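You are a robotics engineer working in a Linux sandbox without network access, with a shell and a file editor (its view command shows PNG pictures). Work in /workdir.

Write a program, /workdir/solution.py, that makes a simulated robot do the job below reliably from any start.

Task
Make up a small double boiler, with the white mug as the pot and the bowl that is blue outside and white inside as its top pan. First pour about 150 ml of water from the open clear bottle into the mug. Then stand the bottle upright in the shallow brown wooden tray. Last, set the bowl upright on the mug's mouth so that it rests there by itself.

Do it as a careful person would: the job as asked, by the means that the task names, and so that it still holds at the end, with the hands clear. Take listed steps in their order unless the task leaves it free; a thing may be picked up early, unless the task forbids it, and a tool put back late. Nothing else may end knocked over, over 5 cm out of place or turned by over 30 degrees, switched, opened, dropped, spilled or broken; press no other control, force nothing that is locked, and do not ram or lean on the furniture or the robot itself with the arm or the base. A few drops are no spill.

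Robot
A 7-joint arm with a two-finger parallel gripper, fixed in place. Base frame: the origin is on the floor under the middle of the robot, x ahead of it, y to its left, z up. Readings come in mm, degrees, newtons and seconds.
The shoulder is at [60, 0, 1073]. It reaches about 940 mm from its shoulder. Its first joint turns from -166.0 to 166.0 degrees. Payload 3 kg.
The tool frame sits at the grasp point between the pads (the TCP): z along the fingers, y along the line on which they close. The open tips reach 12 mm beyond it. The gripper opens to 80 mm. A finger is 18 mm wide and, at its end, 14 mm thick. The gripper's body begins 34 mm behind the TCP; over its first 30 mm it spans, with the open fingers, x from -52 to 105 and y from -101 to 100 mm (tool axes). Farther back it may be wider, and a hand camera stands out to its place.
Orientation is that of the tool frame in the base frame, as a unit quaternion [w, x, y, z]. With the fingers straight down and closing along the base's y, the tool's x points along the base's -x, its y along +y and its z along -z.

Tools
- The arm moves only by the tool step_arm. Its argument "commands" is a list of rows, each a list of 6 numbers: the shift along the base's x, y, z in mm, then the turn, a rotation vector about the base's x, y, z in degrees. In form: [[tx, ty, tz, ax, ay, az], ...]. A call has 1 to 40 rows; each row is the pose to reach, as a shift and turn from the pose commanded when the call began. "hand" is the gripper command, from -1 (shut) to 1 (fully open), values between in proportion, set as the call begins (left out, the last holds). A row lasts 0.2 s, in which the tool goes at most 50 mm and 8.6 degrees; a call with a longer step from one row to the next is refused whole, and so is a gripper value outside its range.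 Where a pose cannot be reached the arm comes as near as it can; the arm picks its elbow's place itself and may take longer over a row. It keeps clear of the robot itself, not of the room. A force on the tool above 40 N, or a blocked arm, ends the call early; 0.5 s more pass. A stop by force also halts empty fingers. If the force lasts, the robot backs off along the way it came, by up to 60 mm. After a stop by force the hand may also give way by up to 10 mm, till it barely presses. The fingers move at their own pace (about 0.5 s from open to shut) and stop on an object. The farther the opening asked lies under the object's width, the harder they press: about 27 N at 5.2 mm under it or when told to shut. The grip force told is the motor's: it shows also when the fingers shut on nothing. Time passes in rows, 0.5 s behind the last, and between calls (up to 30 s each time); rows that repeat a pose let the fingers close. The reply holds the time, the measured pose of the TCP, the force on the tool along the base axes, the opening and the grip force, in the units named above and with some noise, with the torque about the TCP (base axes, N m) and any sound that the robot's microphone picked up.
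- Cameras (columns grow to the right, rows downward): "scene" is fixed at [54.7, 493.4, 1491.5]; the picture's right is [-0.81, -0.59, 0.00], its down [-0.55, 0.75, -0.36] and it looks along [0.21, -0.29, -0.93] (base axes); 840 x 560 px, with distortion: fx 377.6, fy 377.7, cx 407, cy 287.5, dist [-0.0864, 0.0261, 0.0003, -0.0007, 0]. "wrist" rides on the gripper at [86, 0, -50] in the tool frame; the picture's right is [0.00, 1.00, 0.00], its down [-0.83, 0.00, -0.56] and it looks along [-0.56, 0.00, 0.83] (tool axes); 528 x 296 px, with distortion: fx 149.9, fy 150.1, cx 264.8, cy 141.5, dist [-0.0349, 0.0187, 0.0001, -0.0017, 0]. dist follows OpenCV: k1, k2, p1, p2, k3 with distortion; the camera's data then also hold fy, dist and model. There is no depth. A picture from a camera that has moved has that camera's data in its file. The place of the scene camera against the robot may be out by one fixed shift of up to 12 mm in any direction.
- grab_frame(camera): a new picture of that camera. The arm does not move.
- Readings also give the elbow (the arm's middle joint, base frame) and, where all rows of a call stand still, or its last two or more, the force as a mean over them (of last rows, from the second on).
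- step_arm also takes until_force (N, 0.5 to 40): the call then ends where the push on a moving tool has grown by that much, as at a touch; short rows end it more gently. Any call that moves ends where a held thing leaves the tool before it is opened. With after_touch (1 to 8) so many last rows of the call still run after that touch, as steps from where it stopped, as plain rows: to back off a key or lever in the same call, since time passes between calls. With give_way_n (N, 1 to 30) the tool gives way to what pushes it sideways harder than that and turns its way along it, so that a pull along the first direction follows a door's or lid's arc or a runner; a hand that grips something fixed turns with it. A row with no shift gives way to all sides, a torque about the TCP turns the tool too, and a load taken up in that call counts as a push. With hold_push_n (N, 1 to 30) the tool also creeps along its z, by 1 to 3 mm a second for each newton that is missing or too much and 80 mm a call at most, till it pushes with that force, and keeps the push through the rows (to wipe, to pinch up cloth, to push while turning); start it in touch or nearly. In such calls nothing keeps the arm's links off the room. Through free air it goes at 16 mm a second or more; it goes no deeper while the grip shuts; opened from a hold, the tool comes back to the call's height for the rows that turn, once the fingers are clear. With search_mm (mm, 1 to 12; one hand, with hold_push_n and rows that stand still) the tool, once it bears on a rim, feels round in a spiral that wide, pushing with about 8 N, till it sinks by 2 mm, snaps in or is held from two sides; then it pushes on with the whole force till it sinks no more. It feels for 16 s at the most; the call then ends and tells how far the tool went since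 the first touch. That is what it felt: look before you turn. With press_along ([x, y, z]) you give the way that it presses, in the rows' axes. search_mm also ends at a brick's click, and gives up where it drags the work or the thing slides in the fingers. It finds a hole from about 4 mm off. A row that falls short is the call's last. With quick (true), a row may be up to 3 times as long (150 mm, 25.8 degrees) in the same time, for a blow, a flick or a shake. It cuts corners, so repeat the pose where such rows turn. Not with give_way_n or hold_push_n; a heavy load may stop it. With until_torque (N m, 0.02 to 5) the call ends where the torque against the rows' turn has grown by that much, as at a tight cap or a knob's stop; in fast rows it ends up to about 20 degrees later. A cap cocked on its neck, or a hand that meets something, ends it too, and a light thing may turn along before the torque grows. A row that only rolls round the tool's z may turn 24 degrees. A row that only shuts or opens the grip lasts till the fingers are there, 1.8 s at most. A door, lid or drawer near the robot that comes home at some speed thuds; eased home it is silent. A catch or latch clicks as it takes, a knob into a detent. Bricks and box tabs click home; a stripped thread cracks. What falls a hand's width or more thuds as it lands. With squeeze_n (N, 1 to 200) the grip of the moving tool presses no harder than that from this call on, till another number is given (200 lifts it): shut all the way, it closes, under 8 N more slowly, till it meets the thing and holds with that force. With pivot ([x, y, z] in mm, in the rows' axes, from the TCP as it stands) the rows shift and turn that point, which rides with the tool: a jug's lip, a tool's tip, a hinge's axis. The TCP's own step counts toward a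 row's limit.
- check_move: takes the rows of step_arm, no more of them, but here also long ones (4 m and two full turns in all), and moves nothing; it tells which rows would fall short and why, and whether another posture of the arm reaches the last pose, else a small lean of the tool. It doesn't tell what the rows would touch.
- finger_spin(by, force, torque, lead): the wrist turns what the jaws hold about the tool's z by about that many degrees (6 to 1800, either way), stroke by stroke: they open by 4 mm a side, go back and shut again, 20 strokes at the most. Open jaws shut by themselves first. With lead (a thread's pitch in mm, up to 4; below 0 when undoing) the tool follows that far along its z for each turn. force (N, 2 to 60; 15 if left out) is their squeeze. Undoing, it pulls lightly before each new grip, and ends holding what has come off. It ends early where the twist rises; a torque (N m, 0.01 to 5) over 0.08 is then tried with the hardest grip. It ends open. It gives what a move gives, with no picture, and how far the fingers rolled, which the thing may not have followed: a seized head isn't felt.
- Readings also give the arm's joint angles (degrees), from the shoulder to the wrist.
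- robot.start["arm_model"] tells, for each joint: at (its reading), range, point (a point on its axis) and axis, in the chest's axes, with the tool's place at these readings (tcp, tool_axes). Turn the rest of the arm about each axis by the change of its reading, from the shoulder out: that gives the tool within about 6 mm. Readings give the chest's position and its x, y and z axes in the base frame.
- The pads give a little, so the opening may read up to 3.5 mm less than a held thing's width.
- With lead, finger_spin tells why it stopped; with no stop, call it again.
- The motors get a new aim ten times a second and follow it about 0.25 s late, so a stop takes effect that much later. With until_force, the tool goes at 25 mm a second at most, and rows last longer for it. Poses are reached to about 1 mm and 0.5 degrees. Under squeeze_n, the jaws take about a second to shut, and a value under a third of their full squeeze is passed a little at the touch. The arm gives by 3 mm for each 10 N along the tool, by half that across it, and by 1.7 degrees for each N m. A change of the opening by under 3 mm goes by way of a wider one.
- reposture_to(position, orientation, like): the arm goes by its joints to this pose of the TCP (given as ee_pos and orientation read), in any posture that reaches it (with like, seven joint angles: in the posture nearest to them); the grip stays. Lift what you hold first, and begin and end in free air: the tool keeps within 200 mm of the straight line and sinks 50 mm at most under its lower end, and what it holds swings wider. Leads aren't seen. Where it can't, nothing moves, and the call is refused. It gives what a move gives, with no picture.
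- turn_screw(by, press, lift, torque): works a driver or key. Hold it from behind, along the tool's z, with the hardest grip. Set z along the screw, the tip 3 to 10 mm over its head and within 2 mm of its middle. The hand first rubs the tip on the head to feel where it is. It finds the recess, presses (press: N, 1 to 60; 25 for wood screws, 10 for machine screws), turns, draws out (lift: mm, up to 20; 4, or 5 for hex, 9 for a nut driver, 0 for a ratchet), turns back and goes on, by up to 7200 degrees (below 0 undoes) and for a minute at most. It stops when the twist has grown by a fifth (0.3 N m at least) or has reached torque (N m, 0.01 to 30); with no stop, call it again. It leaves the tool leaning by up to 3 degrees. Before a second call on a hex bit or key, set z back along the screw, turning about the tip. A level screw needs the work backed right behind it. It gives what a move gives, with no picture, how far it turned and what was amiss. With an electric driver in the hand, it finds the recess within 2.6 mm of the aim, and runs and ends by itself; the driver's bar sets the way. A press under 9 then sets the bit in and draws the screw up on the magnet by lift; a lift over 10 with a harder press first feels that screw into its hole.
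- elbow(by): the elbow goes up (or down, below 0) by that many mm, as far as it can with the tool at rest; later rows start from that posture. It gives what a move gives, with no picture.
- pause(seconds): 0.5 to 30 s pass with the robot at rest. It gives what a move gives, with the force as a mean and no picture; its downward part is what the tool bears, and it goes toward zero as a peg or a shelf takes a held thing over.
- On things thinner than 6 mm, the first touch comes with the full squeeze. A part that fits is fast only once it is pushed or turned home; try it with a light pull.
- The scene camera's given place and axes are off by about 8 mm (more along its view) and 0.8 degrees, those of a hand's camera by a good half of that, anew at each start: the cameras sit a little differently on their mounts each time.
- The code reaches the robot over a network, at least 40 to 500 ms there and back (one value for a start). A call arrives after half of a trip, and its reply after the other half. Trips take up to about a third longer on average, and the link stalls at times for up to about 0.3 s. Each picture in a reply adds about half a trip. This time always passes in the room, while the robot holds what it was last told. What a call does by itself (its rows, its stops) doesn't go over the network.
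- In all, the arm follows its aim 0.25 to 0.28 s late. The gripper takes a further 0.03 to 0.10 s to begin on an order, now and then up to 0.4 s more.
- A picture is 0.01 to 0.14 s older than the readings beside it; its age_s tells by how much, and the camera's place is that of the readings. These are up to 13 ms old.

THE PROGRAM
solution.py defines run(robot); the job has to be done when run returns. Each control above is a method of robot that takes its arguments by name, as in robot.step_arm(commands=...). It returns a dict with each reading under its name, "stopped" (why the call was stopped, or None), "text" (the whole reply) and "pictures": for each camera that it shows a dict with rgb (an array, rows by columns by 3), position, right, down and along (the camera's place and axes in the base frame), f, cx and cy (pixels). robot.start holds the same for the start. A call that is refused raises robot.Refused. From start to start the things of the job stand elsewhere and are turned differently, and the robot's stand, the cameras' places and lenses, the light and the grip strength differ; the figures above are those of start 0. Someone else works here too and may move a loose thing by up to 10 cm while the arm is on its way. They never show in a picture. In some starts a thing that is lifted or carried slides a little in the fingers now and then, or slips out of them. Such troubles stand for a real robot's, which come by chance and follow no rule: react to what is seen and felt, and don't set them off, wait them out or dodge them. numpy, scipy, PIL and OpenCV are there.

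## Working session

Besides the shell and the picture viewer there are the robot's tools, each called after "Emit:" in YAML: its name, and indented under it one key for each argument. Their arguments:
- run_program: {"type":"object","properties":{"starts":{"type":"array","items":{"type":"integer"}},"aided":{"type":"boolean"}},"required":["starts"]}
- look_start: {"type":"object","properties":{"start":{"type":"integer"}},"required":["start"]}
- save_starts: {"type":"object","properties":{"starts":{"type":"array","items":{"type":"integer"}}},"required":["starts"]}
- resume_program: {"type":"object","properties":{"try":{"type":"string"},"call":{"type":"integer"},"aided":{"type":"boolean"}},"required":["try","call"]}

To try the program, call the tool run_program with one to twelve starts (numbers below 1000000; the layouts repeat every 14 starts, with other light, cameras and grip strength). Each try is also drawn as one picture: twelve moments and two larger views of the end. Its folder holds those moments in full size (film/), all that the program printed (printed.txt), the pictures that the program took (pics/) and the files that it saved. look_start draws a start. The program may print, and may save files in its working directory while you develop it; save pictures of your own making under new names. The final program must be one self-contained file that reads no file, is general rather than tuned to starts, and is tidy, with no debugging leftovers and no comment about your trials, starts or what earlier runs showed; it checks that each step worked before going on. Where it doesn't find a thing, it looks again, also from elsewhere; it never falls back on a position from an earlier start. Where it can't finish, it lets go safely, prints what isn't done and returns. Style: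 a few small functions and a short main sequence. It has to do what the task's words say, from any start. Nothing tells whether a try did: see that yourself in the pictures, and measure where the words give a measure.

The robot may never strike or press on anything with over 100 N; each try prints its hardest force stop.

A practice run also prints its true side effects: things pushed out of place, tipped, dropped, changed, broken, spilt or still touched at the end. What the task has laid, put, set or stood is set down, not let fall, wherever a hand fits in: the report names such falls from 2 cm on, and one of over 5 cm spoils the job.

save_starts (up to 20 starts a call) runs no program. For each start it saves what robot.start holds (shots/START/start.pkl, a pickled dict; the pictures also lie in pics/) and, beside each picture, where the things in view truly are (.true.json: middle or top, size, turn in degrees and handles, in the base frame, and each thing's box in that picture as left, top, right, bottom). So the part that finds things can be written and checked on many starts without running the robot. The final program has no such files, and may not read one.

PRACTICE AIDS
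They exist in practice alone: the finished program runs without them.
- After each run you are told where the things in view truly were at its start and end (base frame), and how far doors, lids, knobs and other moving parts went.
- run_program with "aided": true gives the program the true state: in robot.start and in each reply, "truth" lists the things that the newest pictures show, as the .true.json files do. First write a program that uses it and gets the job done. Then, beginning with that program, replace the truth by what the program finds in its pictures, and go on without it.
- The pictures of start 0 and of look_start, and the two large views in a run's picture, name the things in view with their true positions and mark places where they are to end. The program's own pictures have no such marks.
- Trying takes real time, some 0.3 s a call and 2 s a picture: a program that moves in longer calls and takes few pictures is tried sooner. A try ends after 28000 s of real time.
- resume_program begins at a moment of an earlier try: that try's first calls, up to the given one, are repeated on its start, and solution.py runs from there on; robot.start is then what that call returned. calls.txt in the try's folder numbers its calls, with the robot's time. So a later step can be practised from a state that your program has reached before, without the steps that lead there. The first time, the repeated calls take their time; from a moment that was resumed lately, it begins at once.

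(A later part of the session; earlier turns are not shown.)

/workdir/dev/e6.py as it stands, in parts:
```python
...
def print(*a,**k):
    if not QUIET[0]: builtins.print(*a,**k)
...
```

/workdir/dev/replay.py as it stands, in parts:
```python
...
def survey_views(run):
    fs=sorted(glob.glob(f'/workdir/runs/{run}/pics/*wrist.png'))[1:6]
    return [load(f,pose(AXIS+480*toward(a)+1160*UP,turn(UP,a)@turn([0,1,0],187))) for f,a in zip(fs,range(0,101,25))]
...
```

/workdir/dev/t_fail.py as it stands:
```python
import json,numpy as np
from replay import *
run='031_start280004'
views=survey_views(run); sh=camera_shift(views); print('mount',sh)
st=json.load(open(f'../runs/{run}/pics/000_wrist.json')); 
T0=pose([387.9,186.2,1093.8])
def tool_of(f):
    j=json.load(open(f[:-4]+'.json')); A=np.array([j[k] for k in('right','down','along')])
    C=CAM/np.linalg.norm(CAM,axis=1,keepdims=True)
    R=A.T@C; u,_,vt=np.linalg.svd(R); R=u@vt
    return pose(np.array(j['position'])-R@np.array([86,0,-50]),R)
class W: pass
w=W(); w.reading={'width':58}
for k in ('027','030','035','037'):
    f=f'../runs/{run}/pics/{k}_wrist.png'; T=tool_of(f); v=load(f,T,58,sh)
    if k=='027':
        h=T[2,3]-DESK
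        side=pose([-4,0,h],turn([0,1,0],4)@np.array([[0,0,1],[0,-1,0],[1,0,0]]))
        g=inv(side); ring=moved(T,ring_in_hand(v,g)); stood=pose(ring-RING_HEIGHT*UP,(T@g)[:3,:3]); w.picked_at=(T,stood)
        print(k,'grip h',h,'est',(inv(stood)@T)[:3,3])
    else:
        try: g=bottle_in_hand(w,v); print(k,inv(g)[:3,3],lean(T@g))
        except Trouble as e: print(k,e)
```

```bash
cd /workdir; cp dev/sol.py solution.py; grep -v '^ *$' runs/034_start280004/printed.txt | cut -c1-150 | head -50
```

```text
width 25.9 stood [753.1 457.7 739.9]
pour: the bottle has slipped in the hand
  weigh 1 4.27 
  touch at 102.7 over goal
  [1] mug [401.1 530.3 740. ] yaw 0 fit 0.67 err [0.9 0.3]
  [2] bottle [749.5 447.  740. ] yaw 0 fit 0.45 err [-1.5 -3. ]
  plan cost 28 of 8
  option 60 t 80.0
  [3] bottle [751.2 449.7 740. ] yaw 0 fit 0.49 err [ 0.2 -0.3]
  [4] bottle [751.5 450.2 740. ] yaw 0 fit 0.56 err [0.5 0.2]
  [6] in hand [-10.1  -0.3   5.2] lean 0.3 width 59.7 err [-0.4 -0.7  0.7] true 0
  weigh 20 4.16 
  plan cost 406 of 7
  option (120, -55) t 124.2
  [7] in hand [-15.3  -0.3   6.6] lean 40.2 width 59.5 err [-0.5 -0.6 -0.3] true 40
  [7] mug [400.9 529.7 740. ] yaw 0 fit 0.55 err [ 0.7 -0.3]
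  [8] in hand [-15.   -0.3   6.5] lean 44.6 width 59.5 err [-0.9 -0.3  0. ] true 45
  [8] mug [401.  529.4 740. ] yaw 0 fit 0.55 err [ 0.8 -0.6]
  [9] in hand [-15.   -0.3   6.5] lean 59.7 width 59.5 err [-0.5 -0.5  0.6] true 60
  mouth wood 0.00 min 1.00 seen 0.72
  [10] in hand [-15.1  -0.3   6.6] lean 72.1 width 59.5 err [-1.2  0.2 -0.2] true 73
  mouth wood 0.00 min 1.00 seen 0.25
  weigh 6 4.07 9 ml at 72.0
  weigh 6 4.01 15 ml at 78.1
  weigh 6 3.78 39 ml at 80.3
  weigh 6 3.44 73 ml at 81.6
  weigh 6 3.11 107 ml at 83.8
  weigh 6 2.89 130 ml at 84.0
  weigh 6 2.88 131 ml at 84.0
  weigh 6 2.74 145 ml at 84.8
  [11] in hand [-15.5  -0.3   6.7] lean 0.5 width 59.7 err [-0.5 -0.7 -0.1] true 1
  weigh 15 2.67 152 ml at 0.5
Poured 152 ml.
  plan cost 1258 of 18
  option (70, 70) t 228.4
  [12] in hand [-15.2  -0.3   6.6] lean 39.8 width 59.5 err [-0.6 -0.5 -0.4] true 40
  [12] tray [190.7 470.1 740. ] yaw -7 fit 0.60 err [-2.3  1.1]
  [13] in hand [-15.6  -0.3   6.7] lean 0.6 width 59.5 err [-0.6  0.3 -0.4] true 1
  touch at 12.0 over goal
  [14] bottle [192.8 469.6 745. ] yaw -7 fit 0.46 err [ 0.8 -0.4]
  [15] tray [193.9 469.3 740. ] yaw -7 fit 0.60 err [0.9 0.3]
  [16] mug [401.1 530.3 740. ] yaw 0 fit 0.66 err [0.9 0.3]
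  [17] bowl [471.1 728.8 740. ] yaw 0 fit 0.70 err [ 1.1 -1.2]
  plan cost 728 of 9
  option (135, 1) t 267.3
  [18] bowl [470.  728.9 740. ] yaw 0 fit 0.69 err [ 0.  -1.1]
  [19] bowl [471.5 731.2 740. ] yaw 0 fit 0.62 err [1.5 1.2]
  weigh 2 3.16 
      [20] bowl fit 0.52 foot [463.  727.6 863.4] lean 15.0 true [466.0, 730.0, 897.0] 15
seat_bowl: the bowl has slipped in the hand
```

```bash
cd /workdir/dev; python t_fail.py; cd ..; cmp solution.py dev/sol.py && echo clean; awk 'length>120' solution.py | wc -l; python - <<'E'
st=[350000+1401*k for k in range(12)]; print(st,[s%14 for s in st])
E
```

```text
mount [ 1.7 -1.   9.1]
027 grip h 116.39170461808749 est [ -3.3   0.2 115.8]
030 the bottle has slid down to its shoulder
035 the bottle has slid down to its shoulder
037 the bottle has slipped in the hand
clean
0
[350000, 351401, 352802, 354203, 355604, 357005, 358406, 359807, 361208, 362609, 364010, 365411] [0, 1, 2, 3, 4, 5, 6, 7, 8, 9, 10, 11]
```

Emit:
run_program:
  starts: [350012,351413,352802,354203,355604,357005,358406,359807,361208,362609,364010,365411]

```text
start 350012: the program ran to its end; ended at 286 s after 98 calls; force stops 0; side effects: none; picture: runs/035_start350012/film.png
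truly, at the start (base frame, mm): water bottle middle [761.0, 33.0, 846.0], turned -106.0 degrees; mug middle [635.0, 115.0, 787.0], turned -45.0 degrees; piece tray top [293.0, 402.0, 745.0], turned -155.0 degrees; bowl middle [813.0, 220.0, 774.0], turned -45.0 degrees; piece tray middle [293.0, 402.0, 751.0], turned -155.0 degrees; chess rook middle [429.0, 638.0, 795.0], turned -46.0 degrees
truly, at the end (base frame, mm): water bottle middle [290.0, 402.0, 851.0], turned -30.0 degrees; mug middle [635.0, 114.0, 787.0], turned -45.0 degrees; bowl middle [622.0, 127.0, 867.0], turned -75.0 degrees; lid middle [728.0, 403.0, 746.0], turned -45.0 degrees
truly, parts that move: kitchen scale tare button slides from 0 (shut) to 2 (open) mm: -0 at the start, -0 to -0 on the way, -0 at the end; work light switch turns from -10 (shut) to 10 (open) degrees: 10 at the start, 10 to 10 on the way, 10 at the end; clock clear key slides from 0 (shut) to 2 (open) mm: -0 at the start, -0 to -0 on the way, -0 at the end; clock minutes key slides from 0 (shut) to 2 (open) mm: -0 at the start, -0 to -0 on the way, -0 at the end; clock start key slides from 0 (shut) to 2 (open) mm: -0 at the start, -0 to -0 on the way, -0 at the end; clock rocker turns from -6 (shut) to 6 (open) degrees: 6 at the start, 6 to 6 on the way, 6 at the end; chess board half turns from 0 (shut) to 180 (open) degrees: 0 at the start, 0 to 0 on the way, 0 at the end; clock battery lid turns from 0 (shut) to 110 (open) degrees: -0 at the start, -0 to -0 on the way, -0 at the end
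Poured 145 ml.
The double boiler is made up.

start 351413: the program ran to its end; ended at 336 s after 98 calls; force stops 0; side effects: none; picture: runs/035_start351413/film.png
truly, at the start (base frame, mm): water bottle middle [679.0, 452.0, 846.0], turned -79.0 degrees; mug middle [418.0, 530.0, 787.0], turned 0.0 degrees; piece tray top [224.0, 602.0, 745.0], turned -174.0 degrees; bowl middle [470.0, 730.0, 774.0], turned 0.0 degrees
truly, at the end (base frame, mm): water bottle middle [224.0, 602.0, 851.0], turned -90.0 degrees; mug middle [417.0, 531.0, 787.0], turned 0.0 degrees; bowl middle [399.0, 531.0, 867.0], turned -4.0 degrees
truly, parts that move: kitchen scale tare button slides from 0 (shut) to 2 (open) mm: -0 at the start, -0 to -0 on the way, -0 at the end; work light switch turns from -10 (shut) to 10 (open) degrees: 10 at the start, 10 to 10 on the way, 10 at the end; top desk pedestal drawer slides from 0 (shut) to 455 (open) mm: 0 at the start, 0 to 0 on the way, 0 at the end; clock start key slides from 0 (shut) to 2 (open) mm: -0 at the start, -0 to -0 on the way, -0 at the end; clock minutes key slides from 0 (shut) to 2 (open) mm: -0 at the start, -0 to -0 on the way, -0 at the end; clock clear key slides from 0 (shut) to 2 (open) mm: -0 at the start, -0 to -0 on the way, -0 at the end; clock rocker turns from -6 (shut) to 6 (open) degrees: 6 at the start, 6 to 6 on the way, 6 at the end; clock battery lid turns from 0 (shut) to 110 (open) degrees: -0 at the start, -0 to -0 on the way, -0 at the end
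Poured 144 ml.
The double boiler is made up.

start 352802: the program ran to its end; ended at 314 s after 102 calls; force stops 0; side effects: none; picture: runs/035_start352802/film.png
truly, at the start (base frame, mm): water bottle middle [706.0, 93.0, 846.0], turned -95.0 degrees; mug middle [423.0, 327.0, 787.0], turned -45.0 degrees; piece tray top [317.0, 491.0, 745.0], turned -7.0 degrees; bowl middle [601.0, 431.0, 774.0], turned -45.0 degrees; piece tray middle [317.0, 491.0, 751.0], turned -7.0 degrees
truly, at the end (base frame, mm): water bottle middle [316.0, 488.0, 851.0], turned 149.0 degrees; mug middle [423.0, 327.0, 787.0], turned -45.0 degrees; piece tray top [317.0, 491.0, 745.0], turned -7.0 degrees; bowl middle [410.0, 341.0, 867.0], turned -8.0 degrees
truly, parts that move: work light switch turns from -10 (shut) to 10 (open) degrees: 10 at the start, 10 to 10 on the way, 10 at the end; kitchen scale tare button slides from 0 (shut) to 2 (open) mm: -0 at the start, -0 to -0 on the way, -0 at the end; clock start key slides from 0 (shut) to 2 (open) mm: -0 at the start, -0 to -0 on the way, -0 at the end; clock rocker turns from -6 (shut) to 6 (open) degrees: 6 at the start, 6 to 6 on the way, 6 at the end; clock battery lid turns from 0 (shut) to 110 (open) degrees: -0 at the start, -0 to -0 on the way, -0 at the end; clock clear key slides from 0 (shut) to 2 (open) mm: -0 at the start, -0 to -0 on the way, -0 at the end; clock minutes key slides from 0 (shut) to 2 (open) mm: -0 at the start, -0 to -0 on the way, -0 at the end
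Poured 154 ml.
The double boiler is made up.

start 354203: the program ran to its end; ended at 346 s after 106 calls; force stops 0; side effects: none; picture: runs/035_start354203/film.png
truly, at the start (base frame, mm): water bottle middle [546.0, 507.0, 846.0], turned 10.0 degrees; mug middle [418.0, 580.0, 787.0], turned 0.0 degrees; piece tray top [48.0, 534.0, 745.0], turned 86.0 degrees; bowl middle [470.0, 780.0, 774.0], turned 0.0 degrees; piece tray middle [48.0, 534.0, 751.0], turned 86.0 degrees
truly, at the end (base frame, mm): water bottle middle [49.0, 534.0, 851.0], turned 45.0 degrees; mug middle [419.0, 580.0, 787.0], turned 1.0 degrees; piece tray top [48.0, 534.0, 745.0], turned 86.0 degrees; bowl middle [401.0, 580.0, 867.0], turned -31.0 degrees
truly, parts that move: kitchen scale tare button slides from 0 (shut) to 2 (open) mm: -0 at the start, -0 to -0 on the way, -0 at the end; work light switch turns from -10 (shut) to 10 (open) degrees: 10 at the start, 10 to 10 on the way, 10 at the end; clock rocker turns from -6 (shut) to 6 (open) degrees: 6 at the start, 6 to 6 on the way, 6 at the end; clock battery lid turns from 0 (shut) to 110 (open) degrees: -0 at the start, -0 to -0 on the way, -0 at the end; clock start key slides from 0 (shut) to 2 (open) mm: -0 at the start, -0 to -0 on the way, -0 at the end; clock clear key slides from 0 (shut) to 2 (open) mm: -0 at the start, -0 to -0 on the way, -0 at the end
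Poured 142 ml.
The double boiler is made up.

start 355604: the program ran to its end; ended at 365 s after 125 calls; force stops 0; side effects: none; picture: runs/035_start355604/film.png
truly, at the start (base frame, mm): water bottle middle [753.0, 454.0, 846.0], turned 157.0 degrees; mug middle [418.0, 530.0, 787.0], turned 0.0 degrees; piece tray top [193.0, 469.0, 745.0], turned -6.0 degrees; bowl middle [470.0, 730.0, 774.0], turned 0.0 degrees
truly, at the end (base frame, mm): water bottle middle [186.0, 471.0, 851.0], turned -141.0 degrees; mug middle [418.0, 530.0, 787.0], turned -1.0 degrees; bowl middle [401.0, 530.0, 867.0], turned -45.0 degrees; piece tray middle [193.0, 469.0, 751.0], turned -6.0 degrees; lid middle [280.0, 800.0, 746.0], turned 0.0 degrees
truly, parts that move: kitchen scale tare button slides from 0 (shut) to 2 (open) mm: -0 at the start, -0 to -0 on the way, -0 at the end; work light switch turns from -10 (shut) to 10 (open) degrees: 10 at the start, 10 to 10 on the way, 10 at the end; top desk pedestal drawer slides from 0 (shut) to 455 (open) mm: 0 at the start, 0 to 0 on the way, 0 at the end; clock minutes key slides from 0 (shut) to 2 (open) mm: -0 at the start, -0 to -0 on the way, -0 at the end; clock start key slides from 0 (shut) to 2 (open) mm: -0 at the start, -0 to -0 on the way, -0 at the end; clock clear key slides from 0 (shut) to 2 (open) mm: -0 at the start, -0 to -0 on the way, -0 at the end; clock rocker turns from -6 (shut) to 6 (open) degrees: 6 at the start, 6 to 6 on the way, 6 at the end; clock battery lid turns from 0 (shut) to 110 (open) degrees: -0 at the start, -0 to -0 on the way, -0 at the end
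pour_water: the bottle has slipped in the hand
Poured 159 ml.
The double boiler is made up.

start 357005: the program ran to its end; ended at 326 s after 117 calls; force stops 0; side effects: none; picture: runs/035_start357005/film.png
truly, at the start (base frame, mm): water bottle middle [491.0, 603.0, 846.0], turned 32.0 degrees; mug middle [368.0, 580.0, 787.0], turned 0.0 degrees; piece tray top [144.0, 559.0, 745.0], turned -8.0 degrees; bowl middle [420.0, 780.0, 774.0], turned 0.0 degrees; piece tray middle [144.0, 559.0, 751.0], turned -8.0 degrees
truly, at the end (base frame, mm): water bottle middle [143.0, 559.0, 851.0], turned 26.0 degrees; mug middle [367.0, 580.0, 787.0], turned 0.0 degrees; piece tray top [144.0, 559.0, 745.0], turned -7.0 degrees; bowl middle [350.0, 580.0, 867.0], turned 28.0 degrees
truly, parts that move: work light switch turns from -10 (shut) to 10 (open) degrees: 10 at the start, 10 to 10 on the way, 10 at the end; kitchen scale tare button slides from 0 (shut) to 2 (open) mm: -0 at the start, -0 to -0 on the way, -0 at the end; top desk pedestal drawer slides from 0 (shut) to 455 (open) mm: 0 at the start, 0 to 0 on the way, 0 at the end; clock rocker turns from -6 (shut) to 6 (open) degrees: 6 at the start, 6 to 6 on the way, 6 at the end; clock start key slides from 0 (shut) to 2 (open) mm: -0 at the start, -0 to -0 on the way, -0 at the end; clock battery lid turns from 0 (shut) to 110 (open) degrees: -0 at the start, -0 to -0 on the way, -0 at the end; clock clear key slides from 0 (shut) to 2 (open) mm: -0 at the start, -0 to -0 on the way, -0 at the end; clock minutes key slides from 0 (shut) to 2 (open) mm: -0 at the start, -0 to -0 on the way, -0 at the end
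Poured 138 ml.
seat_bowl: the bowl has slipped in the hand
The double boiler is made up.

start 358406: the program ran to its end; ended at 305 s after 98 calls; force stops 0; side effects: none; picture: runs/035_start358406/film.png
truly, at the start (base frame, mm): water bottle middle [618.0, 578.0, 846.0], turned -177.0 degrees; mug middle [418.0, 480.0, 787.0], turned 0.0 degrees; piece tray top [6.0, 403.0, 745.0], turned -87.0 degrees; bowl middle [470.0, 680.0, 774.0], turned 0.0 degrees; piece tray middle [6.0, 403.0, 751.0], turned -87.0 degrees
truly, at the end (base frame, mm): water bottle middle [-1.0, 400.0, 851.0], turned -88.0 degrees; bowl middle [401.0, 480.0, 867.0], turned -26.0 degrees; lid middle [280.0, 750.0, 746.0], turned 0.0 degrees
truly, parts that move: kitchen scale tare button slides from 0 (shut) to 2 (open) mm: -0 at the start, -0 to -0 on the way, -0 at the end; work light switch turns from -10 (shut) to 10 (open) degrees: 10 at the start, 10 to 10 on the way, 10 at the end; clock rocker turns from -6 (shut) to 6 (open) degrees: 6 at the start, 6 to 6 on the way, 6 at the end; clock battery lid turns from 0 (shut) to 110 (open) degrees: -0 at the start, -0 to -0 on the way, -0 at the end; clock minutes key slides from 0 (shut) to 2 (open) mm: -0 at the start, -0 to -0 on the way, -0 at the end; clock clear key slides from 0 (shut) to 2 (open) mm: -0 at the start, -0 to -0 on the way, -0 at the end; clock start key slides from 0 (shut) to 2 (open) mm: -0 at the start, -0 to -0 on the way, -0 at the end
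Poured 143 ml.
The double boiler is made up.

start 359807: the program ran to its end; ended at 282 s after 94 calls; force stops 0; side effects: none; picture: runs/035_start359807/film.png
truly, at the start (base frame, mm): water bottle middle [499.0, 561.0, 846.0], turned -68.0 degrees; mug middle [368.0, 530.0, 787.0], turned 0.0 degrees; piece tray top [186.0, 553.0, 745.0], turned -27.0 degrees; bowl middle [420.0, 730.0, 774.0], turned 0.0 degrees
truly, at the end (base frame, mm): water bottle middle [187.0, 548.0, 851.0], turned -98.0 degrees; mug middle [368.0, 530.0, 787.0], turned 0.0 degrees; bowl middle [350.0, 530.0, 867.0], turned -2.0 degrees; piece tray middle [186.0, 553.0, 751.0], turned -27.0 degrees
truly, parts that move: kitchen scale tare button slides from 0 (shut) to 2 (open) mm: -0 at the start, -0 to -0 on the way, -0 at the end; work light switch turns from -10 (shut) to 10 (open) degrees: 10 at the start, 10 to 10 on the way, 10 at the end; clock clear key slides from 0 (shut) to 2 (open) mm: -0 at the start, -0 to -0 on the way, -0 at the end; clock minutes key slides from 0 (shut) to 2 (open) mm: -0 at the start, -0 to -0 on the way, -0 at the end; clock start key slides from 0 (shut) to 2 (open) mm: -0 at the start, -0 to -0 on the way, -0 at the end; clock rocker turns from -6 (shut) to 6 (open) degrees: 6 at the start, 6 to 6 on the way, 6 at the end; clock battery lid turns from 0 (shut) to 110 (open) degrees: -0 at the start, -0 to -0 on the way, -0 at the end
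Poured 148 ml.
The double boiler is made up.

start 361208: the program ran to its end; ended at 332 s after 100 calls; force stops 0; side effects: none; picture: runs/035_start361208/film.png
truly, at the start (base frame, mm): water bottle middle [300.0, 404.0, 846.0], turned -163.0 degrees; mug middle [318.0, 530.0, 787.0], turned 0.0 degrees; piece tray top [159.0, 454.0, 745.0], turned -100.0 degrees; bowl middle [370.0, 730.0, 774.0], turned 0.0 degrees; piece tray middle [159.0, 454.0, 751.0], turned -100.0 degrees
truly, at the end (base frame, mm): water bottle middle [160.0, 455.0, 851.0], turned 25.0 degrees; mug middle [318.0, 531.0, 787.0], turned -3.0 degrees; bowl middle [299.0, 533.0, 867.0], turned -4.0 degrees; piece tray middle [159.0, 454.0, 751.0], turned -100.0 degrees
truly, parts that move: clock start key slides from 0 (shut) to 2 (open) mm: -0 at the start, -0 to -0 on the way, -0 at the end; clock minutes key slides from 0 (shut) to 2 (open) mm: -0 at the start, -0 to -0 on the way, -0 at the end; clock clear key slides from 0 (shut) to 2 (open) mm: -0 at the start, -0 to -0 on the way, -0 at the end; kitchen scale tare button slides from 0 (shut) to 2 (open) mm: -0 at the start, -0 to -0 on the way, -0 at the end; clock rocker turns from -6 (shut) to 6 (open) degrees: 6 at the start, 6 to 6 on the way, 6 at the end; clock battery lid turns from 0 (shut) to 110 (open) degrees: -0 at the start, -0 to -0 on the way, -0 at the end
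Poured 155 ml.
The double boiler is made up.

start 362609: the program ran to its end; ended at 360 s after 115 calls; force stops 0; side effects: none; picture: runs/035_start362609/film.png
truly, at the start (base frame, mm): water bottle middle [712.0, 611.0, 846.0], turned 153.0 degrees; mug middle [368.0, 580.0, 787.0], turned 0.0 degrees; piece tray top [155.0, 478.0, 745.0], turned 54.0 degrees; bowl middle [420.0, 780.0, 774.0], turned 0.0 degrees; piece tray middle [155.0, 478.0, 751.0], turned 54.0 degrees
truly, at the end (base frame, mm): water bottle middle [148.0, 479.0, 851.0], turned -136.0 degrees; mug middle [367.0, 580.0, 787.0], turned 0.0 degrees; piece tray top [155.0, 478.0, 745.0], turned 54.0 degrees; bowl middle [349.0, 580.0, 867.0], turned 28.0 degrees
truly, parts that move: kitchen scale tare button slides from 0 (shut) to 2 (open) mm: -0 at the start, -0 to -0 on the way, -0 at the end; work light switch turns from -10 (shut) to 10 (open) degrees: 10 at the start, 10 to 10 on the way, 10 at the end; clock clear key slides from 0 (shut) to 2 (open) mm: -0 at the start, -0 to -0 on the way, -0 at the end; clock minutes key slides from 0 (shut) to 2 (open) mm: -0 at the start, -0 to -0 on the way, -0 at the end; clock start key slides from 0 (shut) to 2 (open) mm: -0 at the start, -0 to -0 on the way, -0 at the end; clock rocker turns from -6 (shut) to 6 (open) degrees: 6 at the start, 6 to 6 on the way, 6 at the end; clock battery lid turns from 0 (shut) to 110 (open) degrees: -0 at the start, -0 to -0 on the way, -0 at the end
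pour_water: stopped in row 9: the held thing left the tool; the commanded pose is now the measured one
Poured 142 ml.
The double boiler is made up.

start 364010: the program ran to its end; ended at 283 s after 98 calls; force stops 0; side effects: none; picture: runs/035_start364010/film.png
truly, at the start (base frame, mm): water bottle middle [602.0, 410.0, 846.0], turned -111.0 degrees; mug middle [418.0, 480.0, 787.0], turned 0.0 degrees; piece tray top [52.0, 406.0, 745.0], turned 96.0 degrees; bowl middle [470.0, 680.0, 774.0], turned 0.0 degrees; piece tray middle [52.0, 406.0, 751.0], turned 96.0 degrees
truly, at the end (base frame, mm): water bottle middle [49.0, 407.0, 851.0], turned -56.0 degrees; bowl middle [401.0, 480.0, 867.0], turned -31.0 degrees; lid middle [280.0, 750.0, 746.0], turned 0.0 degrees
truly, parts that move: kitchen scale tare button slides from 0 (shut) to 2 (open) mm: -0 at the start, -0 to -0 on the way, -0 at the end; work light switch turns from -10 (shut) to 10 (open) degrees: 10 at the start, 10 to 10 on the way, 10 at the end; top desk pedestal drawer slides from 0 (shut) to 455 (open) mm: 0 at the start, 0 to 0 on the way, 0 at the end; clock start key slides from 0 (shut) to 2 (open) mm: -0 at the start, -0 to -0 on the way, -0 at the end; clock minutes key slides from 0 (shut) to 2 (open) mm: -0 at the start, -0 to -0 on the way, -0 at the end; clock clear key slides from 0 (shut) to 2 (open) mm: -0 at the start, -0 to -0 on the way, -0 at the end; clock rocker turns from -6 (shut) to 6 (open) degrees: 6 at the start, 6 to 6 on the way, 6 at the end; clock battery lid turns from 0 (shut) to 110 (open) degrees: -0 at the start, -0 to -0 on the way, -0 at the end
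Poured 146 ml.
The double boiler is made up.

start 365411: the program ran to its end; ended at 282 s after 98 calls; force stops 0; side effects: none; picture: runs/035_start365411/film.png
truly, at the start (base frame, mm): water bottle middle [861.0, 37.0, 846.0], turned 41.0 degrees; mug middle [670.0, 150.0, 787.0], turned -45.0 degrees; piece tray top [385.0, 456.0, 745.0], turned -96.0 degrees; bowl middle [849.0, 255.0, 774.0], turned -45.0 degrees; piece tray middle [385.0, 456.0, 751.0], turned -96.0 degrees
truly, at the end (base frame, mm): water bottle middle [398.0, 451.0, 851.0], turned 134.0 degrees; mug middle [671.0, 150.0, 787.0], turned -46.0 degrees; bowl middle [658.0, 162.0, 867.0], turned -74.0 degrees; lid middle [764.0, 438.0, 746.0], turned -45.0 degrees
truly, parts that move: kitchen scale tare button slides from 0 (shut) to 2 (open) mm: -0 at the start, -0 to -0 on the way, -0 at the end; work light switch turns from -10 (shut) to 10 (open) degrees: 10 at the start, 10 to 10 on the way, 10 at the end; clock clear key slides from 0 (shut) to 2 (open) mm: -0 at the start, -0 to -0 on the way, -0 at the end; clock minutes key slides from 0 (shut) to 2 (open) mm: -0 at the start, -0 to -0 on the way, -0 at the end; clock start key slides from 0 (shut) to 2 (open) mm: -0 at the start, -0 to -0 on the way, -0 at the end; clock rocker turns from -6 (shut) to 6 (open) degrees: 6 at the start, 6 to 6 on the way, 6 at the end; clock battery lid turns from 0 (shut) to 110 (open) degrees: -0 at the start, -0 to -0 on the way, -0 at the end
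Poured 160 ml.
The double boiler is made up.
```

```bash
cd /workdir; ls runs/035_start362609/film runs/035_start362609/pics | head -70; python - <<'E'
import cv2,glob,numpy as np
ims=[]
for d in sorted(glob.glob('runs/035_*')):
    im=cv2.imread(d+'/film.png'); h,w=im.shape[:2]
    c=im[600:,:620]; c=cv2.resize(c,(520,335),interpolation=cv2.INTER_AREA); cv2.putText(c,d[-6:],(25,20),0,0.6,(0,0,255),2); ims.append(c)
cv2.imwrite('/tmp/ends.png',np.vstack([np.hstack(ims[i:i+3]) for i in range(0,12,3)]))
ims=[]
for d in sorted(glob.glob('runs/035_*')):
    f=sorted(glob.glob(d+'/pics/*wrist.png'))[-1]; c=cv2.imread(f); c=cv2.resize(c,(528,296)); cv2.putText(c,d[-6:],(5,20),0,0.6,(0,0,255),2); ims.append(c)
cv2.imwrite('/tmp/ends_w.png',np.vstack([np.hstack(ims[i:i+3]) for i in range(0,12,3)]))
E
```

```text
runs/035_start362609/film:
00_0s.png
01_16s.png
02_50s.png
03_72s.png
04_101s.png
05_137s.png
06_155s.png
07_189s.png
08_236s.png
09_284s.png
10_317s.png
11_360s.png

runs/035_start362609/pics:
000_scene.json
000_scene.png
000_wrist.json
000_wrist.png
004_wrist.json
004_wrist.png
006_wrist.json
006_wrist.png
009_wrist.json
009_wrist.png
011_wrist.json
011_wrist.png
014_wrist.json
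014_wrist.png
017_wrist.json
017_wrist.png
019_wrist.json
019_wrist.png
022_wrist.json
022_wrist.png
024_wrist.json
024_wrist.png
028_wrist.json
028_wrist.png
039_wrist.json
039_wrist.png
041_wrist.json
041_wrist.png
044_wrist.json
044_wrist.png
046_wrist.json
046_wrist.png
050_wrist.json
050_wrist.png
053_wrist.json
053_wrist.png
057_wrist.json
057_wrist.png
060_wrist.json
060_wrist.png
062_wrist.json
062_wrist.png
065_wrist.json
065_wrist.png
088_wrist.json
088_wrist.png
092_wrist.json
092_wrist.png
094_wrist.json
094_wrist.png
101_wrist.json
101_wrist.png
105_wrist.json
105_wrist.png
107_wrist.json
```

View /tmp/ends.png

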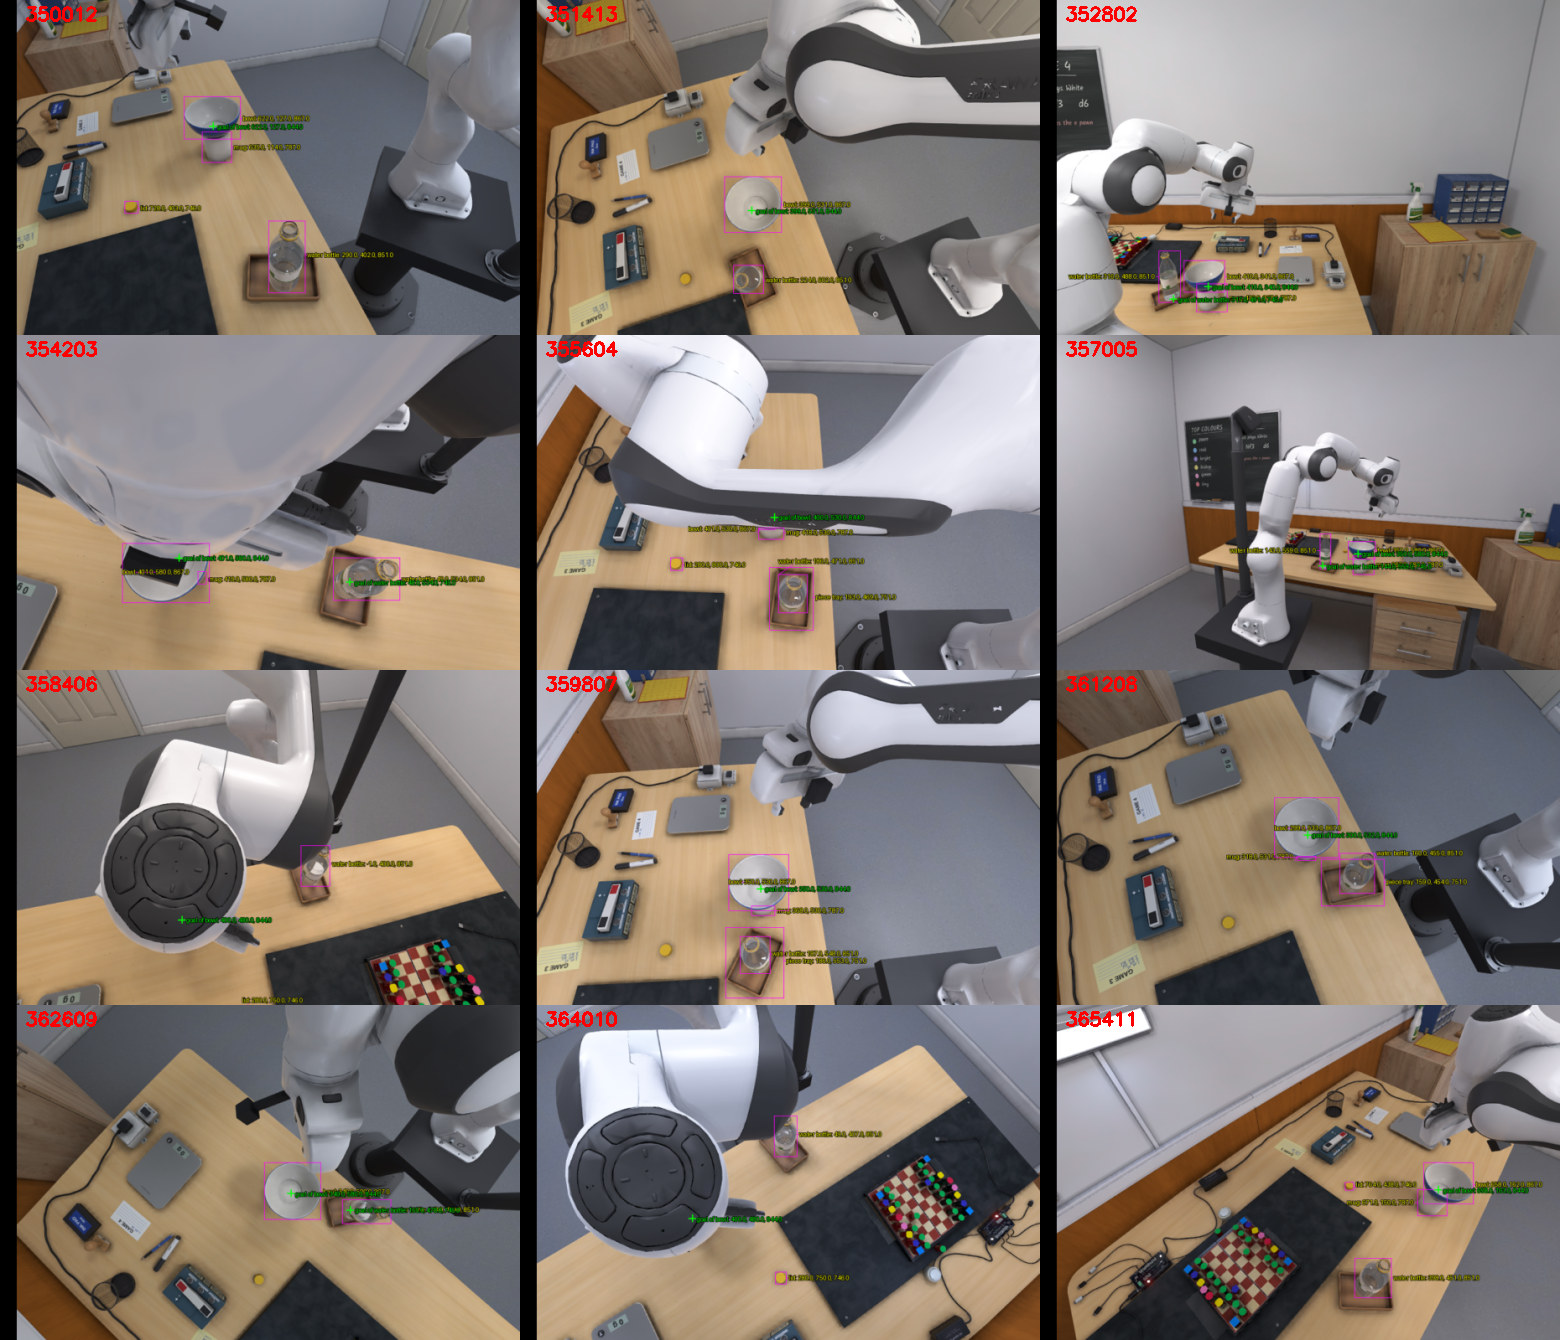

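View /tmp/ends_w.png

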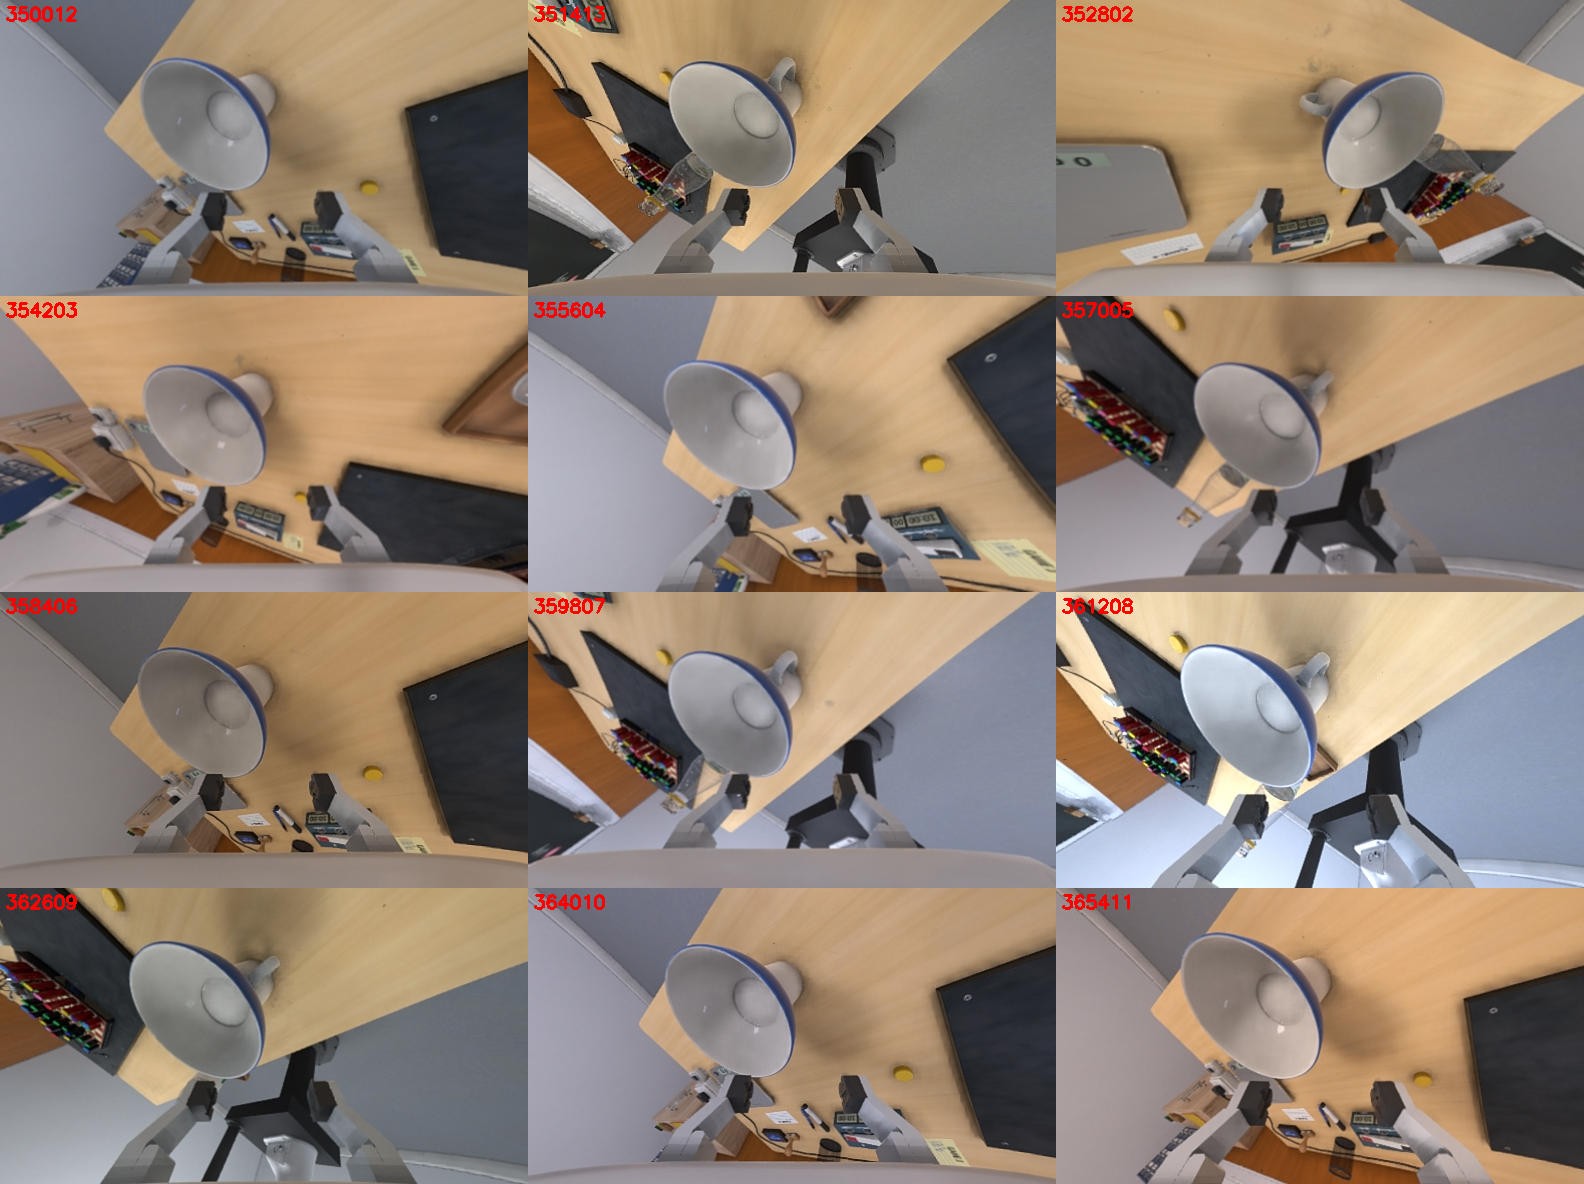

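View /workdir/runs/035_start362609/film.png

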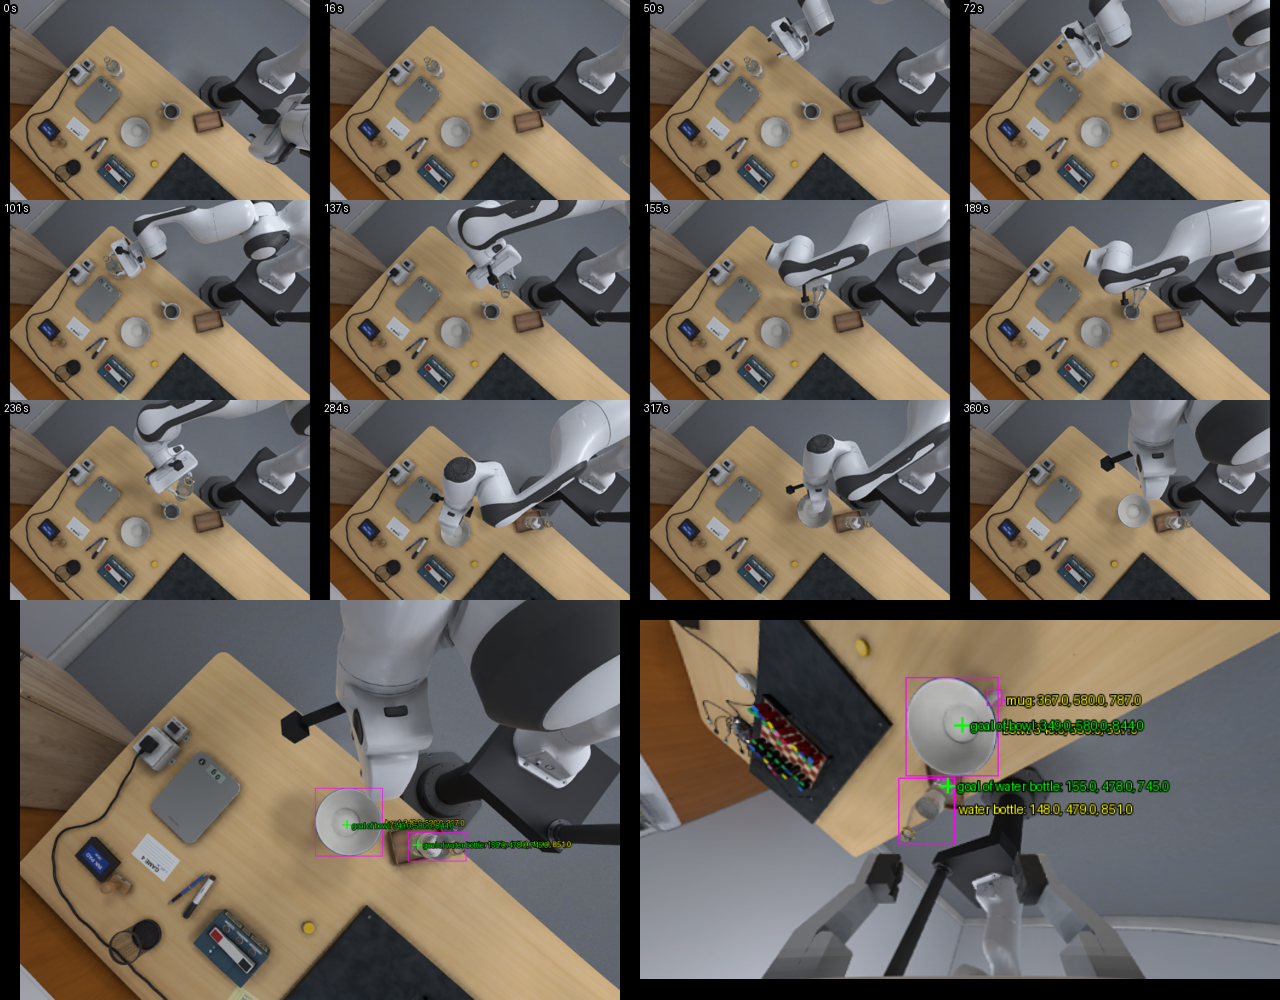

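```bash
cd /workdir; python - <<'E'
import cv2,glob,numpy as np
ims=[]
for s in ('351413','352802','354203','359807'):
    f=sorted(glob.glob(f'runs/035_start{s}/pics/*wrist.png'))[-1]; c=cv2.imread(f)[0:160,150:380]; c=cv2.resize(c,None,fx=3,fy=3,interpolation=cv2.INTER_CUBIC); cv2.putText(c,s,(5,20),0,0.6,(0,0,255),2); ims.append(c)
cv2.imwrite('/tmp/spots.png',np.vstack([np.hstack(ims[:2]),np.hstack(ims[2:])]))
E
cmp solution.py runs/035_start350012/solution.py && echo "same as tested"; grep -nE 'open\(|pickle|truth|import ' solution.py; wc -l solution.py
```

```text
same as tested
7:import cv2
8:import numpy as np
9:from numpy.linalg import inv, norm
10:from scipy.optimize import minimize
11:from scipy.spatial.transform import Rotation
765 solution.py
```

View /tmp/spots.png

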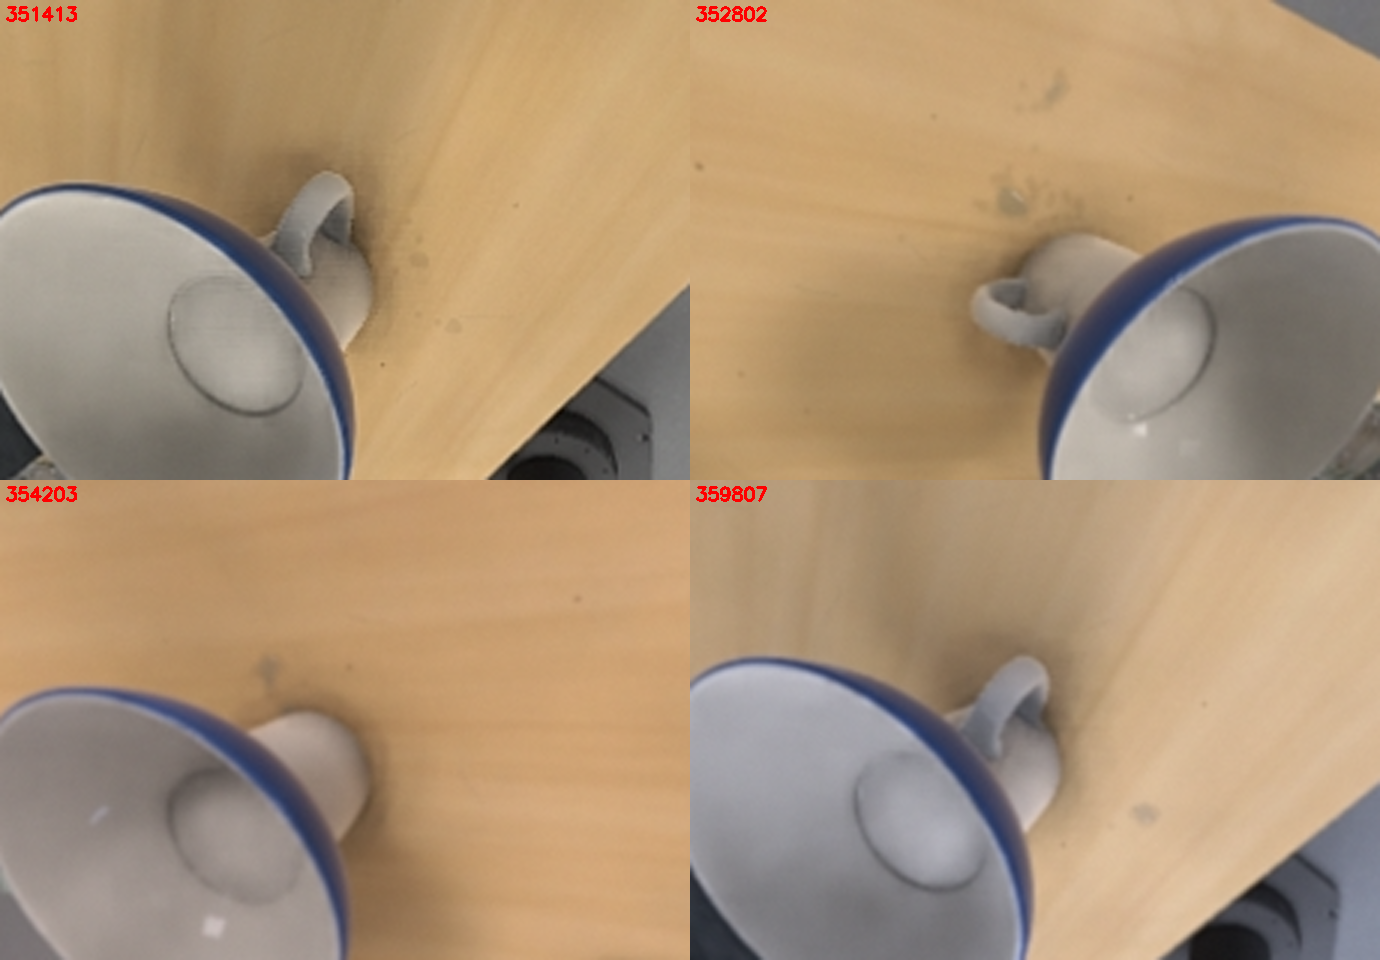

